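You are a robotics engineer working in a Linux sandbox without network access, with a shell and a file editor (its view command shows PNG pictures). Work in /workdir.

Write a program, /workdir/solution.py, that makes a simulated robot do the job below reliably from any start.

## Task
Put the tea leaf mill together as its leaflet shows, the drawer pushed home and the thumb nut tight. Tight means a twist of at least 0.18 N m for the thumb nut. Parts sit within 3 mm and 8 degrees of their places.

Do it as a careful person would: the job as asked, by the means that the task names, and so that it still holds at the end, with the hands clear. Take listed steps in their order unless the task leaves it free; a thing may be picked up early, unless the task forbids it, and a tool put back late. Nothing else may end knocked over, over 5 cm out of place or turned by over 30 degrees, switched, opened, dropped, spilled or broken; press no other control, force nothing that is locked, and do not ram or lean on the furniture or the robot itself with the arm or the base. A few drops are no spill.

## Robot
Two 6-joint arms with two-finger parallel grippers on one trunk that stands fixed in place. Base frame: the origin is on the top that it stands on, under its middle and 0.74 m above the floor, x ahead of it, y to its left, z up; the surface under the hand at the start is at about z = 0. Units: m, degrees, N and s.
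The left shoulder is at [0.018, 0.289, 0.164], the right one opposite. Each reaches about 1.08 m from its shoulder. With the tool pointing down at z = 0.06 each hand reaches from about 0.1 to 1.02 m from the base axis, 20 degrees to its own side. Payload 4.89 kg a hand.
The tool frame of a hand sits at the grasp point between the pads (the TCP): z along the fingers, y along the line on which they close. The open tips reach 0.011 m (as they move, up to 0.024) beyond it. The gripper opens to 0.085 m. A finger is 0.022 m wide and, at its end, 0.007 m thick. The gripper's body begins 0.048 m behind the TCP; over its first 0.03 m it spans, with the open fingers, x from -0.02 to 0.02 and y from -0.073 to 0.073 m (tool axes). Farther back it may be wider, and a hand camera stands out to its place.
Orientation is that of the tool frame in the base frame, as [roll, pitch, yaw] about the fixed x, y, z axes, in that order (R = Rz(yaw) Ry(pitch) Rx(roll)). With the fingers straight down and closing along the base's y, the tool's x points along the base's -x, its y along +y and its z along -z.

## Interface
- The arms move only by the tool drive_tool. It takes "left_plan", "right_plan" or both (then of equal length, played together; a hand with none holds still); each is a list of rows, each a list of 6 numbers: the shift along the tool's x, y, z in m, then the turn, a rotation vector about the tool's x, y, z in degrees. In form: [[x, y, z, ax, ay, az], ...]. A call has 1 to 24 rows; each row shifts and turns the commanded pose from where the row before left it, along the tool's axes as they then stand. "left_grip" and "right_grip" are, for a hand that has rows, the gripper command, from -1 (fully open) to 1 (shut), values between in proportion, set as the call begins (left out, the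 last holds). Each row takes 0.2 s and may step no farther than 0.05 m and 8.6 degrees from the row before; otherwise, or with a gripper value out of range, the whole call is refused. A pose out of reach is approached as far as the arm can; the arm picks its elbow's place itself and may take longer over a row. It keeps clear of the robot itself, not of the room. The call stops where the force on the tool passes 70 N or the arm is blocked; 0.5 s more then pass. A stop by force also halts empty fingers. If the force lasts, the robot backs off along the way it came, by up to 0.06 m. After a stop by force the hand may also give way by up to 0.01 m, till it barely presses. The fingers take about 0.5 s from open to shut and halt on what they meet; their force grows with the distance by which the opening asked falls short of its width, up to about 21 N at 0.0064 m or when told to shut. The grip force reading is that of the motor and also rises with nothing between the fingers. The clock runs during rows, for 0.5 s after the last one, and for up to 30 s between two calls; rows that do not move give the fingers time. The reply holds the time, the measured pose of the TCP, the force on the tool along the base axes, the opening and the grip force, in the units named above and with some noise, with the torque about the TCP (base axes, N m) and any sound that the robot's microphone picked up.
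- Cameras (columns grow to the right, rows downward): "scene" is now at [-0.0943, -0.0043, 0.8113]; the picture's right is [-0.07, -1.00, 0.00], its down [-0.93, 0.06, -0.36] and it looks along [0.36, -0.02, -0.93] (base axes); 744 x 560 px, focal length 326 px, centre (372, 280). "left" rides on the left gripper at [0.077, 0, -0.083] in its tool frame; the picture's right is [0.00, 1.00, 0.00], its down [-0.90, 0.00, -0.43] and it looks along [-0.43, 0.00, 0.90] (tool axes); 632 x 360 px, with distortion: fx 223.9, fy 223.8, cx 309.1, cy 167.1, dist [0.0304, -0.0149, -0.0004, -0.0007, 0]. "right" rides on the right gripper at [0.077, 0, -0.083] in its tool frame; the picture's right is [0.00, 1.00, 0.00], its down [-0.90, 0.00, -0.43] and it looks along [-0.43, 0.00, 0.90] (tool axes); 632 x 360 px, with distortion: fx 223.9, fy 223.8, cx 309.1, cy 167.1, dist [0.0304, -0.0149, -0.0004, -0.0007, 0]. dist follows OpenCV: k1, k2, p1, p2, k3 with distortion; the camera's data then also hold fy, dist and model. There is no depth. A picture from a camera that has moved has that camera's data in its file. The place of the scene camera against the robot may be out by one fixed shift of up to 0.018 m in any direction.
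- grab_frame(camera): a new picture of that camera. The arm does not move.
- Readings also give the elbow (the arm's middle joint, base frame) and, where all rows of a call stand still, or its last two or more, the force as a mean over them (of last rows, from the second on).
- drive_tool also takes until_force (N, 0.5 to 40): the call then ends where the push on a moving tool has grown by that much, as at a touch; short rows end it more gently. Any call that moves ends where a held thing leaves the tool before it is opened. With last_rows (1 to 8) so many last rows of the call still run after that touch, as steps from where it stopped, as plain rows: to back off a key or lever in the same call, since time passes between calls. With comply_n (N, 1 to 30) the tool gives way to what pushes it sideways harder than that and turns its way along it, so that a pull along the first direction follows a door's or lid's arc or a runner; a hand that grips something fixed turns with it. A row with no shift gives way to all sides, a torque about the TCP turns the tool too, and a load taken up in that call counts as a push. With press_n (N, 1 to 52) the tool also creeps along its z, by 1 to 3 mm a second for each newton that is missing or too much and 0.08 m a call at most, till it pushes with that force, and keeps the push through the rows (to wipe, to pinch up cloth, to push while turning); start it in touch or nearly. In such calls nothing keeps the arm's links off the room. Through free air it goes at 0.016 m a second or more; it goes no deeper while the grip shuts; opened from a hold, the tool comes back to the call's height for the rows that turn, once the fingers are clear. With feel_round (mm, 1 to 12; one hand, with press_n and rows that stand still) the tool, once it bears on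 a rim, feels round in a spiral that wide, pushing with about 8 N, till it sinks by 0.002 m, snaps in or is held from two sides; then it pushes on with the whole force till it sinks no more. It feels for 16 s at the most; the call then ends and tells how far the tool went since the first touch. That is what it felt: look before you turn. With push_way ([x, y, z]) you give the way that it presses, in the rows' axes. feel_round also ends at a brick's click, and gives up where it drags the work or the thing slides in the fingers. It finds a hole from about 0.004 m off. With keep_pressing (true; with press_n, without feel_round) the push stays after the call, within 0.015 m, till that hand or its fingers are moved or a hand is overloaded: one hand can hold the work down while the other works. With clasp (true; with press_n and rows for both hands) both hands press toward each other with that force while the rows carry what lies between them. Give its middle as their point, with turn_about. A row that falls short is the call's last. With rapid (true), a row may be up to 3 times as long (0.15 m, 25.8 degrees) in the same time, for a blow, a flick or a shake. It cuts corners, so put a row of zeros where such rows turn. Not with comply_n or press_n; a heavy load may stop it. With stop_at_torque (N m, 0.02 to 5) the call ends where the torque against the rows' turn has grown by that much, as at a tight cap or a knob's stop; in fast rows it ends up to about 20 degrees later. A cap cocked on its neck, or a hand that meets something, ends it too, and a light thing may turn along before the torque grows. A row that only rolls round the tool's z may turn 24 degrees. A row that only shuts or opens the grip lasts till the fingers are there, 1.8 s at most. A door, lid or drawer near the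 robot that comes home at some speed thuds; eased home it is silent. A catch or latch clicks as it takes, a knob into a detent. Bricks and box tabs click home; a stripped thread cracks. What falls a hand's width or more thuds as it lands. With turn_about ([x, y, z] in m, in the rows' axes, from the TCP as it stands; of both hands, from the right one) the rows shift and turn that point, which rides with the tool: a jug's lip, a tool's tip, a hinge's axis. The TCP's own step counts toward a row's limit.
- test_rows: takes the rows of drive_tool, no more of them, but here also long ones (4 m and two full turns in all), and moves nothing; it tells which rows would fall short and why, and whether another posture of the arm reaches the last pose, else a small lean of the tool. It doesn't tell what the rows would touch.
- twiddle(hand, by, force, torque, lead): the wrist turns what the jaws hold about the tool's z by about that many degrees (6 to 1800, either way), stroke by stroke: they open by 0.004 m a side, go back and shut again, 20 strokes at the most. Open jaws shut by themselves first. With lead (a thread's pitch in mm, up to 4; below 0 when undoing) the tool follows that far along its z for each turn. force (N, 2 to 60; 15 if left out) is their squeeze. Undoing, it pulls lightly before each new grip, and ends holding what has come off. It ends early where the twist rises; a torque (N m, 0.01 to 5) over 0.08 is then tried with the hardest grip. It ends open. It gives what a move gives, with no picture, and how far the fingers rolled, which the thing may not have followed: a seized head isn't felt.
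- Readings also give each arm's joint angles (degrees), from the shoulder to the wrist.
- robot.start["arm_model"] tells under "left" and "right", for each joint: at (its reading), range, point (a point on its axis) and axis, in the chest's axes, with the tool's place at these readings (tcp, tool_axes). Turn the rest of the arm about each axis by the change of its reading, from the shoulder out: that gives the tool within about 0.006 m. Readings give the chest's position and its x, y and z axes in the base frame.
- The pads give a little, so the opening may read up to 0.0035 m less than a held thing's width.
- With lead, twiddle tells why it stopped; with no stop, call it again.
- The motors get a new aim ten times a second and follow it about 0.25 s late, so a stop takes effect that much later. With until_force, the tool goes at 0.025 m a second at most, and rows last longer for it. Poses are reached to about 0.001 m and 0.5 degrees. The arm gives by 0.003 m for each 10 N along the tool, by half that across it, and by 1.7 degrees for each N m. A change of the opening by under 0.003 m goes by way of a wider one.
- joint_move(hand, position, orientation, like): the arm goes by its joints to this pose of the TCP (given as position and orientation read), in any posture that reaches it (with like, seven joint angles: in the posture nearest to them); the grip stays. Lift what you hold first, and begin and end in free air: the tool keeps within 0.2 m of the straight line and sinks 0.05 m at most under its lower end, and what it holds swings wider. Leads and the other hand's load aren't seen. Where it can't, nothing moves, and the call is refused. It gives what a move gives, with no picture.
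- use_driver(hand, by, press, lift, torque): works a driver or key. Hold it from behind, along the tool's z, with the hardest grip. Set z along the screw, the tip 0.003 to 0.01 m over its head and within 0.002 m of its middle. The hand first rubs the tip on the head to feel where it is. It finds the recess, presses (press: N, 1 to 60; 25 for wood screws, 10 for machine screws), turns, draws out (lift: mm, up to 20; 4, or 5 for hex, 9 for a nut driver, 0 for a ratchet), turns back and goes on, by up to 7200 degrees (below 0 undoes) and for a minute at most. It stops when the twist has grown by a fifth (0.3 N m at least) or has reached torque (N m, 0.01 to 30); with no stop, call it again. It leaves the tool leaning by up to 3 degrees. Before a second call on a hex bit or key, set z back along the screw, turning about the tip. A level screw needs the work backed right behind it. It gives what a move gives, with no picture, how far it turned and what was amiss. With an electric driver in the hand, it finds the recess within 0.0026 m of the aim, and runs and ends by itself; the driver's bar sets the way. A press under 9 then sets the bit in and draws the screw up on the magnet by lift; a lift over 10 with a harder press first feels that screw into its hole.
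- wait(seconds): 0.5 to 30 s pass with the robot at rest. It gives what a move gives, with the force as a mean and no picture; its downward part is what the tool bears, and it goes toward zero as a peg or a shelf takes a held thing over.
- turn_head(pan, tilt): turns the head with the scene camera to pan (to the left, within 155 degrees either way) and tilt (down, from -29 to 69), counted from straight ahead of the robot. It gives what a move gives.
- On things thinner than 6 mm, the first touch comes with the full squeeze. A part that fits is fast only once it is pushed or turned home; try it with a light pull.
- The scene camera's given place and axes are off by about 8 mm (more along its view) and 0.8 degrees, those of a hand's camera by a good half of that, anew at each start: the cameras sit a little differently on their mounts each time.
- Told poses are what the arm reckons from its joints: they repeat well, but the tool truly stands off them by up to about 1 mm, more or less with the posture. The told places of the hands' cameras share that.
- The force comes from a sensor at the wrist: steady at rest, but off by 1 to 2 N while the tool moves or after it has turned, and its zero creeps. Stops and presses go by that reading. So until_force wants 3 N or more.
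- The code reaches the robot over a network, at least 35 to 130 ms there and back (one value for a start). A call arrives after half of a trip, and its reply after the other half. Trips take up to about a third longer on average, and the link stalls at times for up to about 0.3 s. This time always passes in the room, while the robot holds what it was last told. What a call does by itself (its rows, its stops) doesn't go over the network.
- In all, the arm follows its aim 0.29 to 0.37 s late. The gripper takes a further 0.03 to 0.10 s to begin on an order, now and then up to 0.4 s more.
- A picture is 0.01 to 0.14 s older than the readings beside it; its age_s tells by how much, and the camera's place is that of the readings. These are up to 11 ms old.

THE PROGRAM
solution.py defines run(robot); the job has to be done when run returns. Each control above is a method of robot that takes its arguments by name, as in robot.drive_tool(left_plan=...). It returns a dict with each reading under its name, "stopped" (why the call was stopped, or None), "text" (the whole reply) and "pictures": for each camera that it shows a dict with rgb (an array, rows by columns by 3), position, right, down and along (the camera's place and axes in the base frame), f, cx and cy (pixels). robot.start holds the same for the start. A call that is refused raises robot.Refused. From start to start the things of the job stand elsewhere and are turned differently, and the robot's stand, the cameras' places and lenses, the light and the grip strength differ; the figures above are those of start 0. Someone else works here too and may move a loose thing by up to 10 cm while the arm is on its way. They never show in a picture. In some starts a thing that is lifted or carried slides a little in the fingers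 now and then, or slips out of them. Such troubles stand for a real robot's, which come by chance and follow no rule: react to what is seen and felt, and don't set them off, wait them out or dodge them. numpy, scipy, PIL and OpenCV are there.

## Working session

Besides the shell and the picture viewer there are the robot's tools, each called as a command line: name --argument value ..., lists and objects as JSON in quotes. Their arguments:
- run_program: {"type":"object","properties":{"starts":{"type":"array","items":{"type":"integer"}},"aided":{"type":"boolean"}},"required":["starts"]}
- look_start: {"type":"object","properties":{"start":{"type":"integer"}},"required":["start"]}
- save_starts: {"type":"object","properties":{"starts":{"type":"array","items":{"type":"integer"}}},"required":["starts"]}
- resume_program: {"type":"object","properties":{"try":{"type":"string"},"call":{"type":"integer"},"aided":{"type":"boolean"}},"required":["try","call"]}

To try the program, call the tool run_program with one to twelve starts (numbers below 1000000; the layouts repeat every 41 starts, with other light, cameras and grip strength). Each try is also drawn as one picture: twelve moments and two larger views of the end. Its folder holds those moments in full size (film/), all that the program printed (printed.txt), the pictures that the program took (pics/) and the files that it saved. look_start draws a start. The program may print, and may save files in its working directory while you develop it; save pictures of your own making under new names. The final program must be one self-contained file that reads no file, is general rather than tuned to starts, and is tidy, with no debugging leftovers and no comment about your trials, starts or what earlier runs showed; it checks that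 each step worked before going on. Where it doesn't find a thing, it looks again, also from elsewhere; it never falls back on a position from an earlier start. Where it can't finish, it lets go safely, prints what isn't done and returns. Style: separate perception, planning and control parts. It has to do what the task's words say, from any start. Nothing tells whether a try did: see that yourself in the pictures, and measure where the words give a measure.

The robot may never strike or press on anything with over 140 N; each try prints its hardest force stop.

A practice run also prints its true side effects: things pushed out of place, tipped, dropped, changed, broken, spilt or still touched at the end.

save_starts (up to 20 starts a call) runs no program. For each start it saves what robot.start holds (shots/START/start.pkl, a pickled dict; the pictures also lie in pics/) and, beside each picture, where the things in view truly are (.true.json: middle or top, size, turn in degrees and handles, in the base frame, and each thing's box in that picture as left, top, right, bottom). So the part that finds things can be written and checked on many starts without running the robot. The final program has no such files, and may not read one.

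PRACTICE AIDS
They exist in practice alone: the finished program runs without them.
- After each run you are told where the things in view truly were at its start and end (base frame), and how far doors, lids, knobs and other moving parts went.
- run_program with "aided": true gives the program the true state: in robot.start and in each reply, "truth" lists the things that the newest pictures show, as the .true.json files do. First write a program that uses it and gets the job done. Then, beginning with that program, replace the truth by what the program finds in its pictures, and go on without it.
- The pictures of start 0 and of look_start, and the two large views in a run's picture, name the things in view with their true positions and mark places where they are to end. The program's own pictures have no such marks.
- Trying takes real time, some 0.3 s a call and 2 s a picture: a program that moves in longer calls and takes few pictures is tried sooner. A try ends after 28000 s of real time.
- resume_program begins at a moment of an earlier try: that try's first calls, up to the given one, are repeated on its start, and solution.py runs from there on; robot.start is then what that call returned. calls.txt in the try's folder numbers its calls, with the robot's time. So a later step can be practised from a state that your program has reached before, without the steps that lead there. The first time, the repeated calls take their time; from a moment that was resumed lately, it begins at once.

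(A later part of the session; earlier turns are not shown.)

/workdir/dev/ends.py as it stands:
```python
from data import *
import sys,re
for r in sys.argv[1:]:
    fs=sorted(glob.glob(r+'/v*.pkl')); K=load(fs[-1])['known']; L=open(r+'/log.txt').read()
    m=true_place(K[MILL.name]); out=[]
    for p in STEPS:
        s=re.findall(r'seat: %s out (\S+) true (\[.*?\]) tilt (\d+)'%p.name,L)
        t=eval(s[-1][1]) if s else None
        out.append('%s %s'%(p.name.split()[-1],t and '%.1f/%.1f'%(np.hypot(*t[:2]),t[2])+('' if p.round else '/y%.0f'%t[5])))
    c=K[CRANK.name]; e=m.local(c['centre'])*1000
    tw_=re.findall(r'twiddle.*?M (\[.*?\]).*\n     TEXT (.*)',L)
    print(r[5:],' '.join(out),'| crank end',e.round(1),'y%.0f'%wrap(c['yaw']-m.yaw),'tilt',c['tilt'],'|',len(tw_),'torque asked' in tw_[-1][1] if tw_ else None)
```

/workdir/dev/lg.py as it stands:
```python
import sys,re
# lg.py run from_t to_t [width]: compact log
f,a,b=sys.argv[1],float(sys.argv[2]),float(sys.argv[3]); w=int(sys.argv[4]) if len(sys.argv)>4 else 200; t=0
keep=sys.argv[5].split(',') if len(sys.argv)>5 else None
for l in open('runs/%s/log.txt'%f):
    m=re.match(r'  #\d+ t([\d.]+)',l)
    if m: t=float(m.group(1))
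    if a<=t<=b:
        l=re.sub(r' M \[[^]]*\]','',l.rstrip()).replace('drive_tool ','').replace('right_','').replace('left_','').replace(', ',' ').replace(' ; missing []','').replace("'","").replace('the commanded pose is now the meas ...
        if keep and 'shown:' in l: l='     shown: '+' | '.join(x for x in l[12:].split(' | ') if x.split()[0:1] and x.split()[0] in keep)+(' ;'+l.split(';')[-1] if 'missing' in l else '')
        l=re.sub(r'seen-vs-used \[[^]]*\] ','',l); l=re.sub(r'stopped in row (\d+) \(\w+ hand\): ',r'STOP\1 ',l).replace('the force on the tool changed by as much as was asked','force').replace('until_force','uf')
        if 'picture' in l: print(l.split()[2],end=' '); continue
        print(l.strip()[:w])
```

run_program --starts '[67,42,44,45,46,48,50,51,52,65,68,70]' --aided true

```text
start 67: the program ran to its end; ended at 855 s after 454 calls; force stops 0; side effects: none; picture: runs/042_start67/film.png
truly, at the start (base frame, m): leaf mill base middle [0.215, 0.074, 0.085], turned 105.0 degrees; powder drawer middle [0.071, 0.152, 0.017], turned -169.0 degrees; burr cone middle [0.477, 0.434, 0.013], turned -147.0 degrees; burr ring middle [0.302, 0.28, 0.01], turned -6.0 degrees; copper hopper middle [0.359, -0.18, 0.025], turned 119.0 degrees; hopper lid middle [0.321, -0.082, 0.011], turned 89.0 degrees; mill crank middle [0.173, -0.118, 0.018], turned -129.0 degrees; thumb nut middle [0.39, 0.03, 0.008], turned 14.0 degrees; leaflet middle [0.58, 0.029, 0.133], turned -97.0 degrees
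truly, at the end (base frame, m): leaf mill base middle [0.214, 0.074, 0.085], turned 105.0 degrees; powder drawer middle [0.235, 0.079, 0.031], turned 105.0 degrees; burr cone middle [0.214, 0.074, 0.088], turned -150.0 degrees; burr ring middle [0.214, 0.074, 0.085], turned -9.0 degrees; copper hopper middle [0.214, 0.074, 0.106], turned 141.0 degrees; hopper lid middle [0.214, 0.074, 0.136], turned 87.0 degrees; mill crank middle [0.206, 0.109, 0.165], turned 102.0 degrees; thumb nut middle [0.214, 0.074, 0.166], turned -23.0 degrees; leaflet middle [0.58, 0.029, 0.133], turned -97.0 degrees
[306] Setback: stopped in row 9 (right hand): the held thing left the tool; the commanded pose is now the measured one
[446] Setback: stopped in row 11 (right hand): the held thing left the tool; the commanded pose is now the measured one
[854] end; calls 454 pictures 95 real 1482 s cpu 108 s

start 42: the program ran to its end; ended at 580 s after 302 calls; force stops 0; side effects: none; picture: runs/042_start42/film.png
truly, at the start (base frame, m): leaf mill base middle [0.21, -0.137, 0.085], turned 157.0 degrees; powder drawer middle [0.294, 0.113, 0.017], turned 0.0 degrees; burr cone middle [0.423, 0.268, 0.013], turned -176.0 degrees; burr ring middle [0.136, 0.129, 0.01], turned -88.0 degrees; copper hopper middle [0.421, 0.04, 0.025], turned 25.0 degrees; hopper lid middle [0.136, 0.041, 0.011], turned 12.0 degrees; mill crank middle [0.341, -0.308, 0.018], turned -9.0 degrees; thumb nut middle [0.26, -0.308, 0.008], turned -76.0 degrees; leaflet middle [0.582, -0.043, 0.133], turned -93.0 degrees
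truly, at the end (base frame, m): leaf mill base middle [0.21, -0.137, 0.085], turned 157.0 degrees; powder drawer middle [0.218, -0.119, 0.031], turned 157.0 degrees; copper hopper middle [0.21, -0.137, 0.106], turned 25.0 degrees; hopper lid middle [0.21, -0.137, 0.136], turned 7.0 degrees; mill crank middle [0.177, -0.122, 0.165], turned 155.0 degrees; thumb nut middle [0.21, -0.137, 0.166], turned -43.0 degrees; leaflet middle [0.582, -0.043, 0.133], turned -93.0 degrees
[580] end; calls 302 pictures 59 real 1144 s cpu 83 s

start 44: the program ran to its end; ended at 719 s after 354 calls; force stops 0; side effects: none; picture: runs/042_start44/film.png
truly, at the start (base frame, m): leaf mill base middle [0.19, -0.073, 0.085], turned 59.0 degrees; powder drawer middle [0.399, 0.438, 0.017], turned 155.0 degrees; burr cone middle [0.283, 0.251, 0.013], turned -82.0 degrees; burr ring middle [0.226, 0.11, 0.01], turned 146.0 degrees; hopper lid middle [0.369, -0.176, 0.011], turned 146.0 degrees; mill crank middle [0.398, 0.009, 0.018], turned 105.0 degrees; thumb nut middle [0.238, -0.223, 0.008], turned -75.0 degrees; leaflet middle [0.573, 0.085, 0.133], turned -87.0 degrees
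truly, at the end (base frame, m): leaf mill base middle [0.193, -0.073, 0.085], turned 76.0 degrees; powder drawer middle [0.212, -0.079, 0.031], turned 76.0 degrees; burr cone middle [0.193, -0.073, 0.088], turned -89.0 degrees; burr ring middle [0.192, -0.073, 0.085], turned 144.0 degrees; copper hopper middle [0.193, -0.074, 0.106], turned 116.0 degrees; hopper lid middle [0.193, -0.073, 0.136], turned 142.0 degrees; mill crank middle [0.202, -0.038, 0.165], turned 75.0 degrees; thumb nut middle [0.193, -0.073, 0.166], turned -119.0 degrees; leaflet middle [0.573, 0.085, 0.133], turned -87.0 degrees
[719] end; calls 354 pictures 67 real 1574 s cpu 79 s

start 45: the program ran to its end; ended at 533 s after 309 calls; force stops 0; side effects: none; picture: runs/042_start45/film.png
truly, at the start (base frame, m): leaf mill base middle [0.391, 0.026, 0.085], turned -10.0 degrees; powder drawer middle [0.194, 0.134, 0.017], turned 95.0 degrees; burr cone middle [0.17, 0.343, 0.013], turned -9.0 degrees; burr ring middle [0.386, 0.159, 0.01], turned 65.0 degrees; copper hopper middle [0.284, -0.227, 0.025], turned -60.0 degrees; hopper lid middle [0.096, -0.139, 0.011], turned -23.0 degrees; mill crank middle [0.093, -0.291, 0.018], turned 42.0 degrees; thumb nut middle [0.445, -0.196, 0.008], turned 8.0 degrees; leaflet middle [0.622, -0.069, 0.133], turned -89.0 degrees
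truly, at the end (base frame, m): leaf mill base middle [0.391, 0.026, 0.085], turned -10.0 degrees; powder drawer middle [0.387, 0.006, 0.031], turned -10.0 degrees; burr cone middle [0.391, 0.026, 0.088], turned -11.0 degrees; burr ring middle [0.391, 0.026, 0.085], turned 109.0 degrees; copper hopper middle [0.391, 0.025, 0.106], turned -60.0 degrees; hopper lid middle [0.391, 0.026, 0.136], turned -24.0 degrees; mill crank middle [0.426, 0.018, 0.165], turned -13.0 degrees; thumb nut middle [0.391, 0.026, 0.166], turned 63.0 degrees; leaflet middle [0.622, -0.069, 0.133], turned -89.0 degrees
[533] end; calls 309 pictures 61 real 1111 s cpu 61 s

start 46: the program ran to its end; ended at 518 s after 273 calls; force stops 0; side effects: none; picture: runs/042_start46/film.png
truly, at the start (base frame, m): leaf mill base middle [0.196, -0.114, 0.085], turned 174.0 degrees; powder drawer middle [0.177, 0.114, 0.017], turned 158.0 degrees; burr cone middle [0.406, 0.049, 0.013], turned 16.0 degrees; burr ring middle [0.275, 0.161, 0.01], turned -137.0 degrees; copper hopper middle [0.365, -0.11, 0.025], turned -82.0 degrees; hopper lid middle [0.224, -0.278, 0.011], turned 127.0 degrees; mill crank middle [0.326, 0.035, 0.018], turned 90.0 degrees; thumb nut middle [0.345, -0.307, 0.008], turned 119.0 degrees; leaflet middle [0.559, -0.001, 0.133], turned -92.0 degrees
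truly, at the end (base frame, m): leaf mill base middle [0.194, -0.113, 0.085], turned 169.0 degrees; powder drawer middle [0.199, -0.092, 0.031], turned 169.0 degrees; burr cone middle [0.194, -0.113, 0.088], turned 24.0 degrees; burr ring middle [0.194, -0.112, 0.085], turned -123.0 degrees; copper hopper middle [0.194, -0.112, 0.106], turned -84.0 degrees; hopper lid middle [0.195, -0.112, 0.136], turned 125.0 degrees; mill crank middle [0.159, -0.104, 0.165], turned 166.0 degrees; thumb nut middle [0.194, -0.113, 0.166], turned -36.0 degrees; leaflet middle [0.559, -0.001, 0.133], turned -92.0 degrees
[517] end; calls 273 pictures 55 real 1084 s cpu 66 s

start 48: the program ran to its end; ended at 662 s after 342 calls; force stops 0; side effects: none; picture: runs/042_start48/film.png
truly, at the start (base frame, m): leaf mill base middle [0.209, -0.039, 0.085], turned -127.0 degrees; powder drawer middle [0.336, 0.141, 0.017], turned 107.0 degrees; burr cone middle [0.202, 0.172, 0.013], turned 176.0 degrees; burr ring middle [0.222, 0.283, 0.01], turned -52.0 degrees; copper hopper middle [0.077, -0.224, 0.025], turned -71.0 degrees; hopper lid middle [0.242, -0.345, 0.011], turned -162.0 degrees; mill crank middle [0.329, -0.226, 0.018], turned -178.0 degrees; thumb nut middle [0.331, -0.418, 0.008], turned -142.0 degrees; leaflet middle [0.552, -0.085, 0.133], turned -86.0 degrees
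truly, at the end (base frame, m): leaf mill base middle [0.21, -0.093, 0.085], turned 179.0 degrees; powder drawer middle [0.209, -0.072, 0.031], turned 179.0 degrees; burr cone middle [0.21, -0.092, 0.088], turned 173.0 degrees; burr ring middle [0.209, -0.093, 0.085], turned -40.0 degrees; copper hopper middle [0.21, -0.093, 0.106], turned -71.0 degrees; hopper lid middle [0.21, -0.093, 0.136], turned -163.0 degrees; mill crank middle [0.174, -0.092, 0.165], turned 178.0 degrees; thumb nut middle [0.21, -0.093, 0.166], turned 81.0 degrees; leaflet middle [0.552, -0.085, 0.133], turned -86.0 degrees
[31] Setback: the mill has moved
[662] end; calls 342 pictures 62 real 1431 s cpu 66 s

start 50: the program ran to its end; ended at 795 s after 421 calls; force stops 0; side effects: none; picture: runs/042_start50/film.png
truly, at the start (base frame, m): leaf mill base middle [0.203, 0.137, 0.085], turned -84.0 degrees; powder drawer middle [0.265, 0.416, 0.017], turned 93.0 degrees; burr cone middle [0.146, 0.249, 0.013], turned -94.0 degrees; burr ring middle [0.363, 0.268, 0.01], turned -114.0 degrees; copper hopper middle [0.211, -0.227, 0.025], turned -93.0 degrees; hopper lid middle [0.374, -0.188, 0.011], turned -37.0 degrees; mill crank middle [0.165, 0.019, 0.018], turned 24.0 degrees; thumb nut middle [0.127, -0.319, 0.008], turned -122.0 degrees; leaflet middle [0.558, 0.225, 0.133], turned -90.0 degrees
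truly, at the end (base frame, m): leaf mill base middle [0.238, 0.138, 0.085], turned -92.0 degrees; powder drawer middle [0.217, 0.138, 0.031], turned -92.0 degrees; burr cone middle [0.238, 0.139, 0.088], turned -174.0 degrees; burr ring middle [0.238, 0.138, 0.085], turned 78.0 degrees; copper hopper middle [0.237, 0.139, 0.106], turned -101.0 degrees; hopper lid middle [0.238, 0.139, 0.136], turned -44.0 degrees; mill crank middle [0.235, 0.102, 0.165], turned -95.0 degrees; thumb nut middle [0.238, 0.138, 0.166], turned -37.0 degrees; leaflet middle [0.558, 0.225, 0.133], turned -90.0 degrees
[266] Setback: stopped in row 12 (right hand): the held thing left the tool; the commanded pose is now the measured one
[432] Setback: stopped in row 9 (right hand): the held thing left the tool; the commanded pose is now the measured one
[795] end; calls 421 pictures 86 real 1600 s cpu 96 s

start 51: the program ran to its end; ended at 659 s after 348 calls; force stops 0; side effects: none; picture: runs/042_start51/film.png
truly, at the start (base frame, m): leaf mill base middle [0.182, -0.042, 0.085], turned 11.0 degrees; powder drawer middle [0.152, -0.219, 0.017], turned -24.0 degrees; burr cone middle [0.333, 0.057, 0.013], turned -30.0 degrees; burr ring middle [0.244, 0.169, 0.01], turned 135.0 degrees; copper hopper middle [0.298, -0.363, 0.025], turned -132.0 degrees; mill crank middle [0.024, -0.282, 0.018], turned -13.0 degrees; thumb nut middle [0.359, -0.105, 0.008], turned -95.0 degrees; leaflet middle [0.574, 0.016, 0.133], turned -81.0 degrees
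truly, at the end (base frame, m): leaf mill base middle [0.185, -0.04, 0.085], turned 41.0 degrees; powder drawer middle [0.198, -0.056, 0.031], turned 41.0 degrees; copper hopper middle [0.186, -0.041, 0.106], turned -128.0 degrees; hopper lid middle [0.186, -0.041, 0.136], turned -10.0 degrees; mill crank middle [0.214, -0.018, 0.165], turned 38.0 degrees; thumb nut middle [0.185, -0.04, 0.166], turned 93.0 degrees; leaflet middle [0.574, 0.016, 0.133], turned -81.0 degrees
[659] end; calls 348 pictures 71 real 1275 s cpu 91 s

start 52: the program ran to its end; ended at 593 s after 310 calls; force stops 0; side effects: none; picture: runs/042_start52/film.png
truly, at the start (base frame, m): leaf mill base middle [0.364, -0.031, 0.085], turned 152.0 degrees; powder drawer middle [0.245, 0.135, 0.017], turned 104.0 degrees; burr cone middle [0.104, 0.151, 0.013], turned 87.0 degrees; copper hopper middle [0.12, -0.005, 0.025], turned -174.0 degrees; hopper lid middle [0.262, -0.189, 0.011], turned -74.0 degrees; mill crank middle [0.256, -0.27, 0.018], turned 5.0 degrees; thumb nut middle [0.23, -0.063, 0.008], turned 81.0 degrees; leaflet middle [0.597, -0.028, 0.133], turned -91.0 degrees
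truly, at the end (base frame, m): leaf mill base middle [0.363, -0.033, 0.085], turned 143.0 degrees; powder drawer middle [0.376, -0.017, 0.031], turned 143.0 degrees; copper hopper middle [0.363, -0.033, 0.106], turned 180.0 degrees; hopper lid middle [0.363, -0.033, 0.136], turned -79.0 degrees; mill crank middle [0.335, -0.01, 0.165], turned 140.0 degrees; thumb nut middle [0.363, -0.033, 0.166], turned -136.0 degrees; leaflet middle [0.597, -0.028, 0.133], turned -91.0 degrees
[178] Setback: the burr ring has moved
[593] end; calls 310 pictures 61 real 1247 s cpu 74 s

start 65: the program ran to its end; ended at 659 s after 328 calls; force stops 0; side effects: none; picture: runs/042_start65/film.png
truly, at the start (base frame, m): leaf mill base middle [0.354, 0.057, 0.085], turned 83.0 degrees; burr cone middle [0.242, 0.294, 0.013], turned 172.0 degrees; burr ring middle [0.198, 0.364, 0.01], turned 13.0 degrees; hopper lid middle [0.097, -0.273, 0.011], turned 122.0 degrees; mill crank middle [0.35, -0.205, 0.018], turned 149.0 degrees; leaflet middle [0.554, -0.032, 0.133], turned -90.0 degrees
truly, at the end (base frame, m): leaf mill base middle [0.357, 0.056, 0.085], turned 164.0 degrees; powder drawer middle [0.105, -0.059, 0.017], turned 72.0 degrees; burr cone middle [0.242, 0.294, 0.013], turned 172.0 degrees; burr ring middle [0.198, 0.364, 0.01], turned 13.0 degrees; copper hopper middle [0.149, 0.014, 0.025], turned 150.0 degrees; hopper lid middle [0.097, -0.273, 0.011], turned 122.0 degrees; mill crank middle [0.35, -0.205, 0.018], turned 149.0 degrees; thumb nut middle [0.336, -0.107, 0.008], turned 142.0 degrees; leaflet middle [0.554, -0.032, 0.133], turned -90.0 degrees
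[162] Setback: stopped in row 8 (right hand): the held thing left the tool; the commanded pose is now the measured one
[263] Setback: the powder drawer met something on its way to the mill
[301] Setback: stopped in row 8 (right hand): the held thing left the tool; the commanded pose is now the measured one
[380] Setback: the fingers met something over the powder drawer
[449] Setback: the fingers met something over the powder drawer
[518] Setback: the fingers met something over the powder drawer
[585] Setback: the fingers met something over the powder drawer
[652] Setback: the fingers met something over the powder drawer
[659] Not done: powder drawer, burr cone, burr ring, copper hopper, hopper lid, mill crank, thumb nut
[659] end; calls 328 pictures 77 real 1070 s cpu 140 s

start 68: the program ran to its end; ended at 637 s after 316 calls; force stops 0; side effects: none; picture: runs/042_start68/film.png
truly, at the start (base frame, m): leaf mill base middle [0.207, -0.044, 0.085], turned 98.0 degrees; powder drawer middle [0.359, -0.063, 0.017], turned -143.0 degrees; burr cone middle [0.288, 0.289, 0.013], turned 127.0 degrees; burr ring middle [0.344, 0.152, 0.01], turned -51.0 degrees; copper hopper middle [0.26, -0.216, 0.025], turned -22.0 degrees; hopper lid middle [0.266, -0.392, 0.011], turned -178.0 degrees; mill crank middle [0.131, -0.191, 0.018], turned -96.0 degrees; thumb nut middle [0.237, -0.304, 0.008], turned -122.0 degrees; leaflet middle [0.595, -0.134, 0.133], turned -85.0 degrees
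truly, at the end (base frame, m): leaf mill base middle [0.206, -0.043, 0.085], turned 96.0 degrees; powder drawer middle [0.227, -0.042, 0.031], turned 96.0 degrees; burr cone middle [0.206, -0.043, 0.088], turned 107.0 degrees; burr ring middle [0.206, -0.043, 0.085], turned -51.0 degrees; copper hopper middle [0.206, -0.043, 0.106], turned -22.0 degrees; hopper lid middle [0.206, -0.043, 0.136], turned -178.0 degrees; mill crank middle [0.204, -0.007, 0.165], turned 93.0 degrees; thumb nut middle [0.206, -0.043, 0.166], turned -41.0 degrees; leaflet middle [0.595, -0.134, 0.133], turned -85.0 degrees
[637] end; calls 316 pictures 65 real 1300 s cpu 64 s

start 70: the program ran to its end; ended at 556 s after 313 calls; force stops 0; side effects: none; picture: runs/042_start70/film.png
truly, at the start (base frame, m): leaf mill base middle [0.172, 0.167, 0.085], turned -24.0 degrees; powder drawer middle [0.355, 0.091, 0.017], turned -167.0 degrees; burr cone middle [0.361, 0.272, 0.013], turned -79.0 degrees; burr ring middle [0.371, 0.366, 0.01], turned 171.0 degrees; copper hopper middle [0.207, 0.006, 0.025], turned 168.0 degrees; hopper lid middle [0.133, -0.231, 0.011], turned 119.0 degrees; mill crank middle [0.326, -0.217, 0.018], turned -130.0 degrees; thumb nut middle [0.288, -0.114, 0.008], turned -3.0 degrees; leaflet middle [0.579, -0.018, 0.133], turned -79.0 degrees
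truly, at the end (base frame, m): leaf mill base middle [0.173, 0.167, 0.085], turned 56.0 degrees; powder drawer middle [0.19, 0.155, 0.031], turned 56.0 degrees; copper hopper middle [0.173, 0.167, 0.106], turned 168.0 degrees; hopper lid middle [0.173, 0.167, 0.136], turned 180.0 degrees; mill crank middle [0.194, 0.196, 0.165], turned 53.0 degrees; thumb nut middle [0.173, 0.167, 0.166], turned 163.0 degrees; leaflet middle [0.579, -0.018, 0.133], turned -79.0 degrees
[556] end; calls 313 pictures 60 real 1049 s cpu 70 s
```

```bash
cd /workdir; diff -r src src_042 && echo same; python3 dev/lg.py 042_start65 235 460 200 'drawer,drawer(X-90),drawer(X-180),drawer(Y90),drawer(Y-90),hopper' | head -130
```

```text
same
#124 t236.7 r 24 rows {uf: 5.0} [151.3 -86.8 108.6 168.2 -31.9] F [0.2 0.0 -0.3] o 0.0803
#125 t239.3 r 10 rows {uf: 5.0} [162.3 -88.7 73.5 168.2 -32.5] F [0.2 0.0 1.0] o 0.0803
v028 shown: drawer c0.62 s0.92 v1.0 e[-0.8 0.5] y0.1
#127 t243.2 r 11 rows {uf: 5.0} [186.5 -93.8 29.8 168.1 -32.0] F [0.1 -0.2 -0.6] o 0.0803
#128 t244.8 r 3 rows {grip: 1.0} [187.2 -94.0 30.3 168.1 -31.8] F [0.0 0.2 -0.8] o 0.0566
v029 load: FIRST s0.87 slip [0.0 0.0 0.0] true-used [1.6 0.1 0.1] tilt 0/0
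shown:
#131 t248.5 r 12 rows  [151.6 -88.1 225.0 168.3 -32.0] F [0.2 -0.1 -1.4] o 0.0566
>> slide_in right [384.0 145.0 44.0 74.0 -32.0] score 0.014 drawer
#133 t251.3 r 10 rows  [294.0 66.9 266.1 111.5 0.3] F [0.0 0.4 -0.6] o 0.0566
#135 t253.7 r 8 rows  [395.4 185.4 225.2 74.0 -32.2] F [-1.0 -0.9 -0.8] o 0.0566
v030 load:  s0.69 slip [0.0 0.0 0.0] true-used [-1.0 -1.4 -1.0] tilt 2/0
shown: hopper c0.92 s0.73 v1.0 e[-1.4 -1.2]
#137 t259.8 r 24 rows {uf: 5.0} [396.1 184.0 110.6 73.6 -32.2] F [0.0 -0.2 0.6] o 0.0566
#138 t262.9 r 14 rows {uf: 5.0} [395.7 184.3 58.8 73.6 -31.9] F [0.2 0.7 -1.1] o 0.0254 STOP13 force; the commanded pose now lies on the rows line as far along as the tool got {STOP13 "force; the comm
PRINT Setback: the powder drawer met something on its way to the mill
#139 t268.4 r 24 rows {uf: 12} [395.1 183.8 175.1 73.5 -32.0] F [0.1 -0.8 -0.6] o 0.0039
#140 t271.2 r 11 rows {uf: 12} [395.3 183.7 224.9 73.5 -32.0] F [0.2 0.2 -1.0] o 0.0039
>> seek leaf mill base
#142 t274.9 r 14 rows  [298.7 81.2 312.8 -24.9 0.9] F [-2.4 -3.1 1.1] o 0.0039
v031 load:  s0.28 slip [0.0 0.0 0.0] true-used [27.7 14.9 -22.0] tilt 33/33
shown: hopper c0.87 s0.80 v1.0 e[-0.2 -0.3] ; missing [base]
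#145 t280.6 r 16 rows  [363.7 -10.2 312.4 94.7 1.2] F [0.8 0.8 0.0] o 0.0039
v032 load:  s0.30 slip [0.0 0.0 0.0] true-used [-26.4 18.4 -21.5] tilt 34/33
shown: hopper c0.93 s0.82 v1.0 e[-0.9 -0.4] ; missing [base]
#148 t285.3 r 10 rows  [423.6 102.1 248.0 35.3 -26.9] F [-0.6 -0.5 0.4] o 0.0039
v033 load:  s0.32 slip [0.0 0.0 0.0] true-used [-8.6 24.5 -29.0] tilt 6/5
shown: hopper c0.92 s0.81 v0.7 e[-0.8 -0.1] ; missing [base]
#151 t289.4 r 10 rows  [265.9 16.5 317.7 -25.1 -3.8] F [-2.2 -2.9 0.8] o 0.0039
v034 load:  s0.14 slip [0.0 0.0 0.0] true-used [26.1 14.9 -23.7] tilt 29/28
shown: hopper c0.92 s0.84 v1.0 e[-0.5 0.0] ; missing [base]
#154 t294.6 r 15 rows  [311.0 -314.5 316.1 -106.8 -4.0] F [-4.7 -5.2 1.6] o 0.0039
v035 load:  s0.09 slip [0.0 0.0 0.0] true-used [18.9 -24.2 -24.1] tilt 29/28
shown:  ; missing [base]
#157 t299.0 l 12 rows  [394.6 566.1 450.7 44.9 -0.2] F [-0.8 -0.4 -0.2] o 0.085
#159 t301.1 r 24 rows  [303.8 -167.0 316.8 -68.9 -3.5] F [-3.8 -4.3 1.4] o 0.0 STOP8 the held thing left the tool;  {heard: thud STOP8 the held thing left the tool; }
PRINT Setback: STOP8 the held thing left the tool;
#160 t302.6 r 2 rows {grip: -0.69} [303.3 -167.9 316.9 -69.0 -3.5] F [-3.8 -3.9 1.6] o 0.0725
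>> seek leaf mill base
#162 t305.4 r 10 rows  [313.1 54.9 255.7 -0.0 1.1] F [-1.7 -3.0 0.8] o 0.0725
v036 shown:  ; missing [drawer]
>> seek powder drawer
#165 t312.8 r 7 rows  [258.6 -167.4 256.7 -0.1 1.0] F [-1.3 -2.7 1.2] o 0.0725
v037 shown: drawer c0.69 s0.61 v0.5 e[13.8 -27.2 -0.0] TRUE tilt 180 yaw 72 z17 y-18 | hopper c0.92 s0.75 v0.9 e[-1.3 1.0]
>> inspect powder drawer
#168 t318.5 r 12 rows  [116.5 -101.0 225.4 80.0 14.1] F [0.7 -0.2 0.2] o 0.0725
v038 shown: drawer(X-180) c0.92 s0.87 v1.0 e[0.2 -0.7 0.0] TRUE tilt 180 yaw 72 z17 y72 | hopper c0.92 s0.84 v1.0 e[0.3 0.1]
#170 t326.5 r 22 rows {uf: 5.0} [116.4 -100.1 123.1 80.0 14.0] F [0.6 0.3 0.1] o 0.0725
v039 shown: drawer(X-180) c0.90 s0.88 v1.0 e[0.3 -0.8 0.0] TRUE tilt 180 yaw 72 z17 y72 | hopper c0.87 s0.75 v1.0 e[0.9 -0.3]
#173 t329.1 r 6 rows  [116.4 -99.9 225.2 80.0 14.0] F [-0.1 0.3 -0.9] o 0.0725
#175 t332.4 r 12 rows  [152.5 -98.6 225.1 160.1 26.1] F [1.8 2.5 -0.2] o 0.0725
v040 shown: drawer(X-180) c1.00 s0.87 v0.9 e[0.0 -0.5 0.0] TRUE tilt 180 yaw 72 z17 y72 | hopper c0.92 s0.77 v1.0 e[0.6 -0.2]
#177 t338.2 r 23 rows {uf: 5.0} [152.1 -97.9 118.0 160.1 26.0] F [-0.4 0.8 0.3] o 0.0725
v041 shown: drawer(X-180) c1.00 s0.90 v0.6 e[0.2 0.0 0.1] TRUE tilt 180 yaw 72 z17 y72 | hopper c0.88 s0.64 v1.0 e[0.6 0.6]
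#180 t340.9 r 6 rows  [151.9 -98.4 224.7 160.1 26.1] F [-0.2 0.3 0.3] o 0.0725
#182 t346.1 r 22 rows  [105.6 -86.6 225.6 -0.1 13.9] F [-3.5 -4.6 1.0] o 0.0725
v042 shown: drawer(X-180) c0.95 s0.96 v1.0 e[-0.5 -0.5 0.0] TRUE tilt 180 yaw 72 z17 y73 | hopper c0.91 s0.83 v1.0 e[0.1 0.2]
#184 t351.9 r 22 rows {uf: 5.0} [105.5 -85.6 123.8 -0.2 14.1] F [-1.0 -0.4 0.1] o 0.0725
v043 shown: drawer(X-180) c0.90 s0.95 v1.0 e[-0.1 -0.8 0.1] TRUE tilt 180 yaw 72 z17 y72 | hopper c0.82 s0.82 v1.0 e[0.8 0.0]
#187 t354.3 r 6 rows  [104.2 -86.2 224.8 -0.1 13.9] F [-0.5 0.1 -0.3] o 0.0725
ATTITUDE (drawer(X-180) [114.8 -62.7 0.0 0.0 0.0 72.3]) true [0.105 -0.059 0.017] tilt 180 yaw 72.0
>> take right [149.0 -74.0 26.0 72.0 0.0] score 0.007 drawer(X-180)
#189 t365.9 r 11 rows  [149.3 -73.6 225.1 72.4 -0.2] F [1.6 2.7 -0.2] o 0.0725
#190 t367.2 r 2 rows {grip: 0.25} [149.2 -73.7 225.1 72.3 -0.2] F [1.2 2.5 -0.6] o 0.0324
v044 shown: drawer(X-180) c0.96 s0.87 v1.0 e[-0.0 -1.3 0.0] TRUE tilt 180 yaw 72 z17 y72 | hopper c0.92 s0.77 v0.8 e[-0.0 -0.8]
#192 t373.3 r 24 rows {uf: 5.0} [150.0 -73.3 105.3 72.3 0.1] F [0.5 0.3 0.3] o 0.0324
#193 t375.3 r 7 rows {uf: 5.0} [149.2 -74.6 75.1 72.3 0.2] F [-0.2 0.2 -0.3] o 0.0324
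v045 shown: drawer(X-180) c0.94 s0.89 v0.8 e[0.6 -0.7 0.1] TRUE tilt 180 yaw 72 z17 y72 | hopper c0.83 s0.83 v0.3 e[1.0 0.3]
#195 t377.9 r 11 rows {uf: 5.0} [149.5 -73.8 57.5 72.3 0.2] F [0.0 -0.2 1.0] o 0.0324 STOP6 force; the commanded pose now lies on the rows line as far along as the tool got {STOP6 "force; the commande
#196 t379.8 r 6 rows {uf: 12} [149.1 -74.5 79.8 72.3 0.3] F [0.4 0.3 0.0] o 0.0324
PRINT Setback: the fingers met something over the powder drawer
#197 t385.2 r 24 rows {uf: 12} [148.3 -74.2 195.2 72.3 0.2] F [-0.1 -0.3 -0.3] o 0.0324
#198 t387.3 r 7 rows {uf: 12} [149.1 -74.7 223.8 72.3 0.3] F [-0.4 0.0 -0.1] o 0.0324
>> inspect powder drawer
#200 t389.6 r 7 rows  [117.0 -92.8 225.8 107.9 25.8] F [1.1 1.0 0.3] o 0.0324
v046 shown: drawer(X-180) c0.95 s0.86 v1.0 e[0.3 -0.6 0.0] TRUE tilt 180 yaw 72 z17 y72 | hopper c0.92 s0.87 v1.0 e[1.3 0.2]
#202 t395.9 r 23 rows {uf: 5.0} [116.5 -94.4 117.5 107.5 26.0] F [-0.2 -0.6 0.3] o 0.0324
v047 shown: drawer(X-180) c0.95 s0.84 v0.8 e[0.1 -0.2 0.0] TRUE tilt 180 yaw 72 z17 y72 | hopper c0.87 s0.73 v0.8 e[0.8 0.1]
#205 t398.5 r 6 rows  [117.4 -94.7 225.4 107.9 26.2] F [0.0 0.2 -0.3] o 0.0324
#207 t401.5 r 11 rows  [141.0 -54.5 224.3 187.9 25.7] F [0.8 0.7 -0.1] o 0.0324
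v048 shown: drawer(X-180) c0.97 s0.91 v1.0 e[0.2 0.1 0.0] TRUE tilt 180 yaw 72 z17 y72 | hopper c0.92 s0.79 v0.9 e[0.9 0.1]
#209 t407.1 r 23 rows {uf: 5.0} [140.6 -54.6 117.9 187.8 26.0] F [0.0 -0.2 -0.6] o 0.0324
v049 shown: drawer(X-180) c0.97 s0.86 v0.9 e[-0.1 0.1 0.1] TRUE tilt 180 yaw 72 z17 y73 | hopper c0.90 s0.83 v1.0 e[0.6 0.5]
#212 t409.5 r 6 rows  [141.2 -55.7 224.7 187.3 26.1] F [-0.1 0.5 -0.6] o 0.0324
#214 t414.5 r 21 rows  [74.0 -76.3 224.7 28.1 25.9] F [-3.2 -3.3 0.6] o 0.0324
v050 shown: drawer(X-180) c0.75 s0.95 v1.0 e[-0.4 -1.1 0.0] TRUE tilt 180 yaw 72 z17 y72 | hopper c0.88 s0.90 v1.0 e[0.3 -0.3]
#216 t420.6 r 23 rows {uf: 5.0} [74.1 -75.6 118.0 27.7 25.6] F [0.3 0.4 -0.2] o 0.0324
v051 shown: drawer(X-180) c0.78 s0.92 v1.0 e[-0.0 -0.8 0.0] TRUE tilt 180 yaw 72 z17 y73 | hopper c0.81 s0.74 v0.5 e[0.3 -0.4]
#219 t423.2 r 6 rows  [73.7 -76.7 224.8 27.4 26.1] F [0.0 -0.2 -0.7] o 0.0324
ATTITUDE (drawer(X-180) [114.7 -62.4 0.0 0.0 0.0 72.5]) true [0.105 -0.059 0.017] tilt 180 yaw 72.0
>> take right [149.0 -73.0 26.0 72.0 0.0] score 0.015 drawer(X-180)
#221 t435.2 r 8 rows  [148.8 -73.5 225.1 72.7 0.1] F [1.2 1.7 -0.7] o 0.0324
#222 t436.3 r 2 rows {grip: 0.25} [148.7 -73.6 225.1 72.6 0.1] F [1.1 1.9 -1.0] o 0.0324
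v052 shown: drawer(X-180) c0.96 s0.88 v1.0 e[-0.1 -1.1 0.0] TRUE tilt 180 yaw 72 z17 y72 | hopper c0.93 s0.81 v0.8 e[-0.0 -0.5]
#224 t442.1 r 24 rows {uf: 5.0} [149.2 -72.9 105.0 72.1 0.1] F [0.2 -0.1 0.5] o 0.0324
#225 t444.2 r 7 rows {uf: 5.0} [148.8 -73.6 76.5 72.6 0.1] F [-0.2 -0.7 0.0] o 0.0324
v053 shown: drawer(X-180) c0.94 s0.85 v0.8 e[0.3 -0.6 0.1] TRUE tilt 180 yaw 72 z17 y72 | hopper c0.81 s0.73 v0.3 e[0.6 0.5]
#227 t446.9 r 12 rows {uf: 5.0} [148.8 -73.7 57.5 72.6 0.1] F [-0.1 0.4 0.5] o 0.0324 STOP6 force; the commanded pose now lies on the rows line as far along as the tool got {STOP6 "force; the commande
#228 t448.7 r 6 rows {uf: 12} [148.5 -73.8 80.2 72.6 0.1] F [0.3 -0.3 -0.4] o 0.0324
PRINT Setback: the fingers met something over the powder drawer
#229 t454.2 r 24 rows {uf: 12} [148.3 -74.3 200.0 72.6 0.1] F [0.3 0.2 -0.4] o 0.0324
#230 t456.1 r 6 rows {uf: 12} [148.6 -73.2 224.9 72.6 0.1] F [-0.7 0.5 0.7] o 0.0324
>> inspect powder drawer
#232 t458.0 r 5 rows  [63.9 -126.0 224.5 57.8 26.1] F [-0.1 -0.9 1.2] o 0.0324
v054 shown: drawer(X-180) c0.89 s0.88 v1.0 e[0.0 -0.9 -0.0] TRUE tilt 180 yaw 72 z17 y72 | hopper c0.89 s0.90 v1.0 e[0.8 -0.8]
```

```bash
cd /workdir && OMP_NUM_THREADS=1 python3 dev/ends.py runs/041_start{47,41,43,49,59,61,64,69,74,79} runs/042_start{67,42,44,45,46,48,50,51,52,68,70} | cut -c1-230
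```

```text
041_start47 drawer 0.4/0.0/y0 cone 0.0/0.0 ring 1.0/0.0 hopper 0.0/0.0 lid 1.0/0.0 crank 1.8/-9.0/y0 nut 0.0/1.0 | crank end [ 37.1  -2.1 165. ] y-3 tilt 0 | 1 True
041_start41 drawer 0.6/0.0/y0 cone 1.0/0.0 ring 0.0/0.0 hopper 1.0/0.0 lid 0.0/0.0 crank 2.0/-9.0/y-1 nut 0.0/1.0 | crank end [ 35.8  -1.3 165. ] y-3 tilt 0 | 1 True
041_start43 drawer 0.3/0.0/y0 cone 0.0/0.0 ring 0.0/0.0 hopper 1.4/0.0 lid 0.0/0.0 crank 2.2/-9.0/y0 nut 0.0/1.0 | crank end [ 36.2  -1.5 165. ] y-3 tilt 0 | 1 True
041_start49 drawer 1.4/0.0/y0 cone 0.0/0.0 ring 1.0/0.0 hopper 1.0/0.0 lid 0.0/0.0 crank 1.9/-9.0/y0 nut 0.0/1.0 | crank end [ 35.7  -1.2 165. ] y-2 tilt 0 | 1 True
041_start59 drawer 0.6/0.0/y0 cone 1.0/0.0 ring 0.0/-1.0 hopper 1.4/0.0 lid 0.0/0.0 crank 1.0/-5.0/y3 nut 0.0/1.0 | crank end [ 36.4  -1.3 165. ] y-3 tilt 0 | 1 True
041_start61 drawer 0.3/0.0/y0 cone 1.4/0.0 ring 1.0/0.0 hopper 2.0/0.0 lid 1.0/0.0 crank 1.8/-9.0/y0 nut 0.0/1.0 | crank end [ 36.4  -0.6 165. ] y-1 tilt 0 | 9 True
041_start64 drawer 0.7/0.0/y0 cone 0.9/0.0 ring 1.4/0.0 hopper 2.2/0.0 lid 1.4/0.0 crank 1.3/-9.0/y0 nut 0.0/1.0 | crank end [ 35.8  -1.2 165. ] y-3 tilt 0 | 7 True
041_start69 drawer 0.6/0.0/y0 cone 0.0/0.0 ring 1.0/-1.0 hopper 1.0/0.0 lid 1.0/0.0 crank 1.8/-9.0/y0 nut 0.0/1.0 | crank end [ 36.1  -0.8 165. ] y-1 tilt 0 | 1 True
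041_start74 drawer 0.8/0.0/y0 cone 1.0/0.0 ring 1.4/0.0 hopper 2.1/0.0 lid 1.0/0.0 crank 1.2/-9.0/y0 nut 0.0/1.0 | crank end [ 36.   -1.3 165. ] y-3 tilt 0 | 9 True
041_start79 drawer 0.1/0.0/y0 cone 1.0/0.0 ring 1.0/0.0 hopper 1.4/0.0 lid 1.4/0.0 crank 1.6/-9.0/y0 nut 0.0/1.0 | crank end [ 36.9  -0.9 165. ] y-2 tilt 0 | 1 True
042_start67 drawer 1.3/0.0/y0 cone 1.0/0.0 ring 1.0/0.0 hopper 1.0/0.0 lid 1.0/0.0 crank 2.3/-9.0/y0 nut 0.0/1.0 | crank end [ 35.9  -1.3 165. ] y-3 tilt 0 | 1 True
042_start42 drawer 0.9/0.0/y0 cone 1.0/0.0 ring 1.4/-1.0 hopper 1.0/0.0 lid 0.0/0.0 crank 1.4/-9.0/y0 nut 0.0/1.0 | crank end [ 36.2  -0.9 165. ] y-2 tilt 0 | 1 True
042_start44 drawer 1.3/0.0/y0 cone 1.0/0.0 ring 1.0/0.0 hopper 1.4/0.0 lid 1.0/0.0 crank 2.1/-9.0/y0 nut 0.0/1.0 | crank end [ 36.1  -0.3 165. ] y-1 tilt 0 | 11 True
042_start45 drawer 0.5/0.0/y0 cone 0.0/0.0 ring 0.0/0.0 hopper 1.0/0.0 lid 1.0/0.0 crank 1.1/-9.0/y0 nut 0.0/1.0 | crank end [ 35.9  -1.8 165. ] y-3 tilt 0 | 1 True
042_start46 drawer 1.4/0.0/y0 cone 1.0/0.0 ring 1.4/0.0 hopper 1.0/0.0 lid 0.0/0.0 crank 1.1/-9.0/y0 nut 0.0/1.0 | crank end [ 36.1  -2.2 165. ] y-3 tilt 0 | 2 True
042_start48 drawer 1.5/0.0/y0 cone 1.0/0.0 ring 0.0/0.0 hopper 1.4/0.0 lid 1.0/0.0 crank 1.7/-9.0/y0 nut 0.0/1.0 | crank end [ 36.   -0.4 165. ] y-1 tilt 0 | 12 True
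042_start50 drawer 0.9/0.0/y0 cone 1.0/0.0 ring 0.0/0.0 hopper 1.0/0.0 lid 1.4/0.0 crank 0.7/-9.0/y0 nut 0.0/1.0 | crank end [ 36.1  -1.7 165. ] y-3 tilt 0 | 1 True
042_start51 drawer 0.7/0.0/y0 cone 1.0/0.0 ring 1.0/0.0 hopper 1.0/0.0 lid 0.0/0.0 crank 1.1/-9.0/y0 nut 0.0/1.0 | crank end [ 36.3  -2.4 165. ] y-3 tilt 0 | 1 True
042_start52 drawer 0.8/0.0/y0 cone 0.0/0.0 ring 0.9/0.0 hopper 0.9/0.0 lid 0.9/0.0 crank 2.2/-9.0/y0 nut 0.0/1.0 | crank end [ 36.2  -1.5 165. ] y-3 tilt 0 | 1 True
042_start68 drawer 1.3/0.0/y0 cone 0.0/0.0 ring 0.0/0.0 hopper 1.4/0.0 lid 0.0/0.0 crank 2.1/-9.0/y0 nut 0.0/1.0 | crank end [ 36.   -1.8 165. ] y-3 tilt 0 | 8 True
042_start70 drawer 0.5/0.0/y0 cone 0.0/0.0 ring 1.0/0.0 hopper 1.0/0.0 lid 1.0/0.0 crank 1.9/-9.0/y0 nut 0.0/1.0 | crank end [ 35.8  -1.2 165. ] y-3 tilt 0 | 1 True
```

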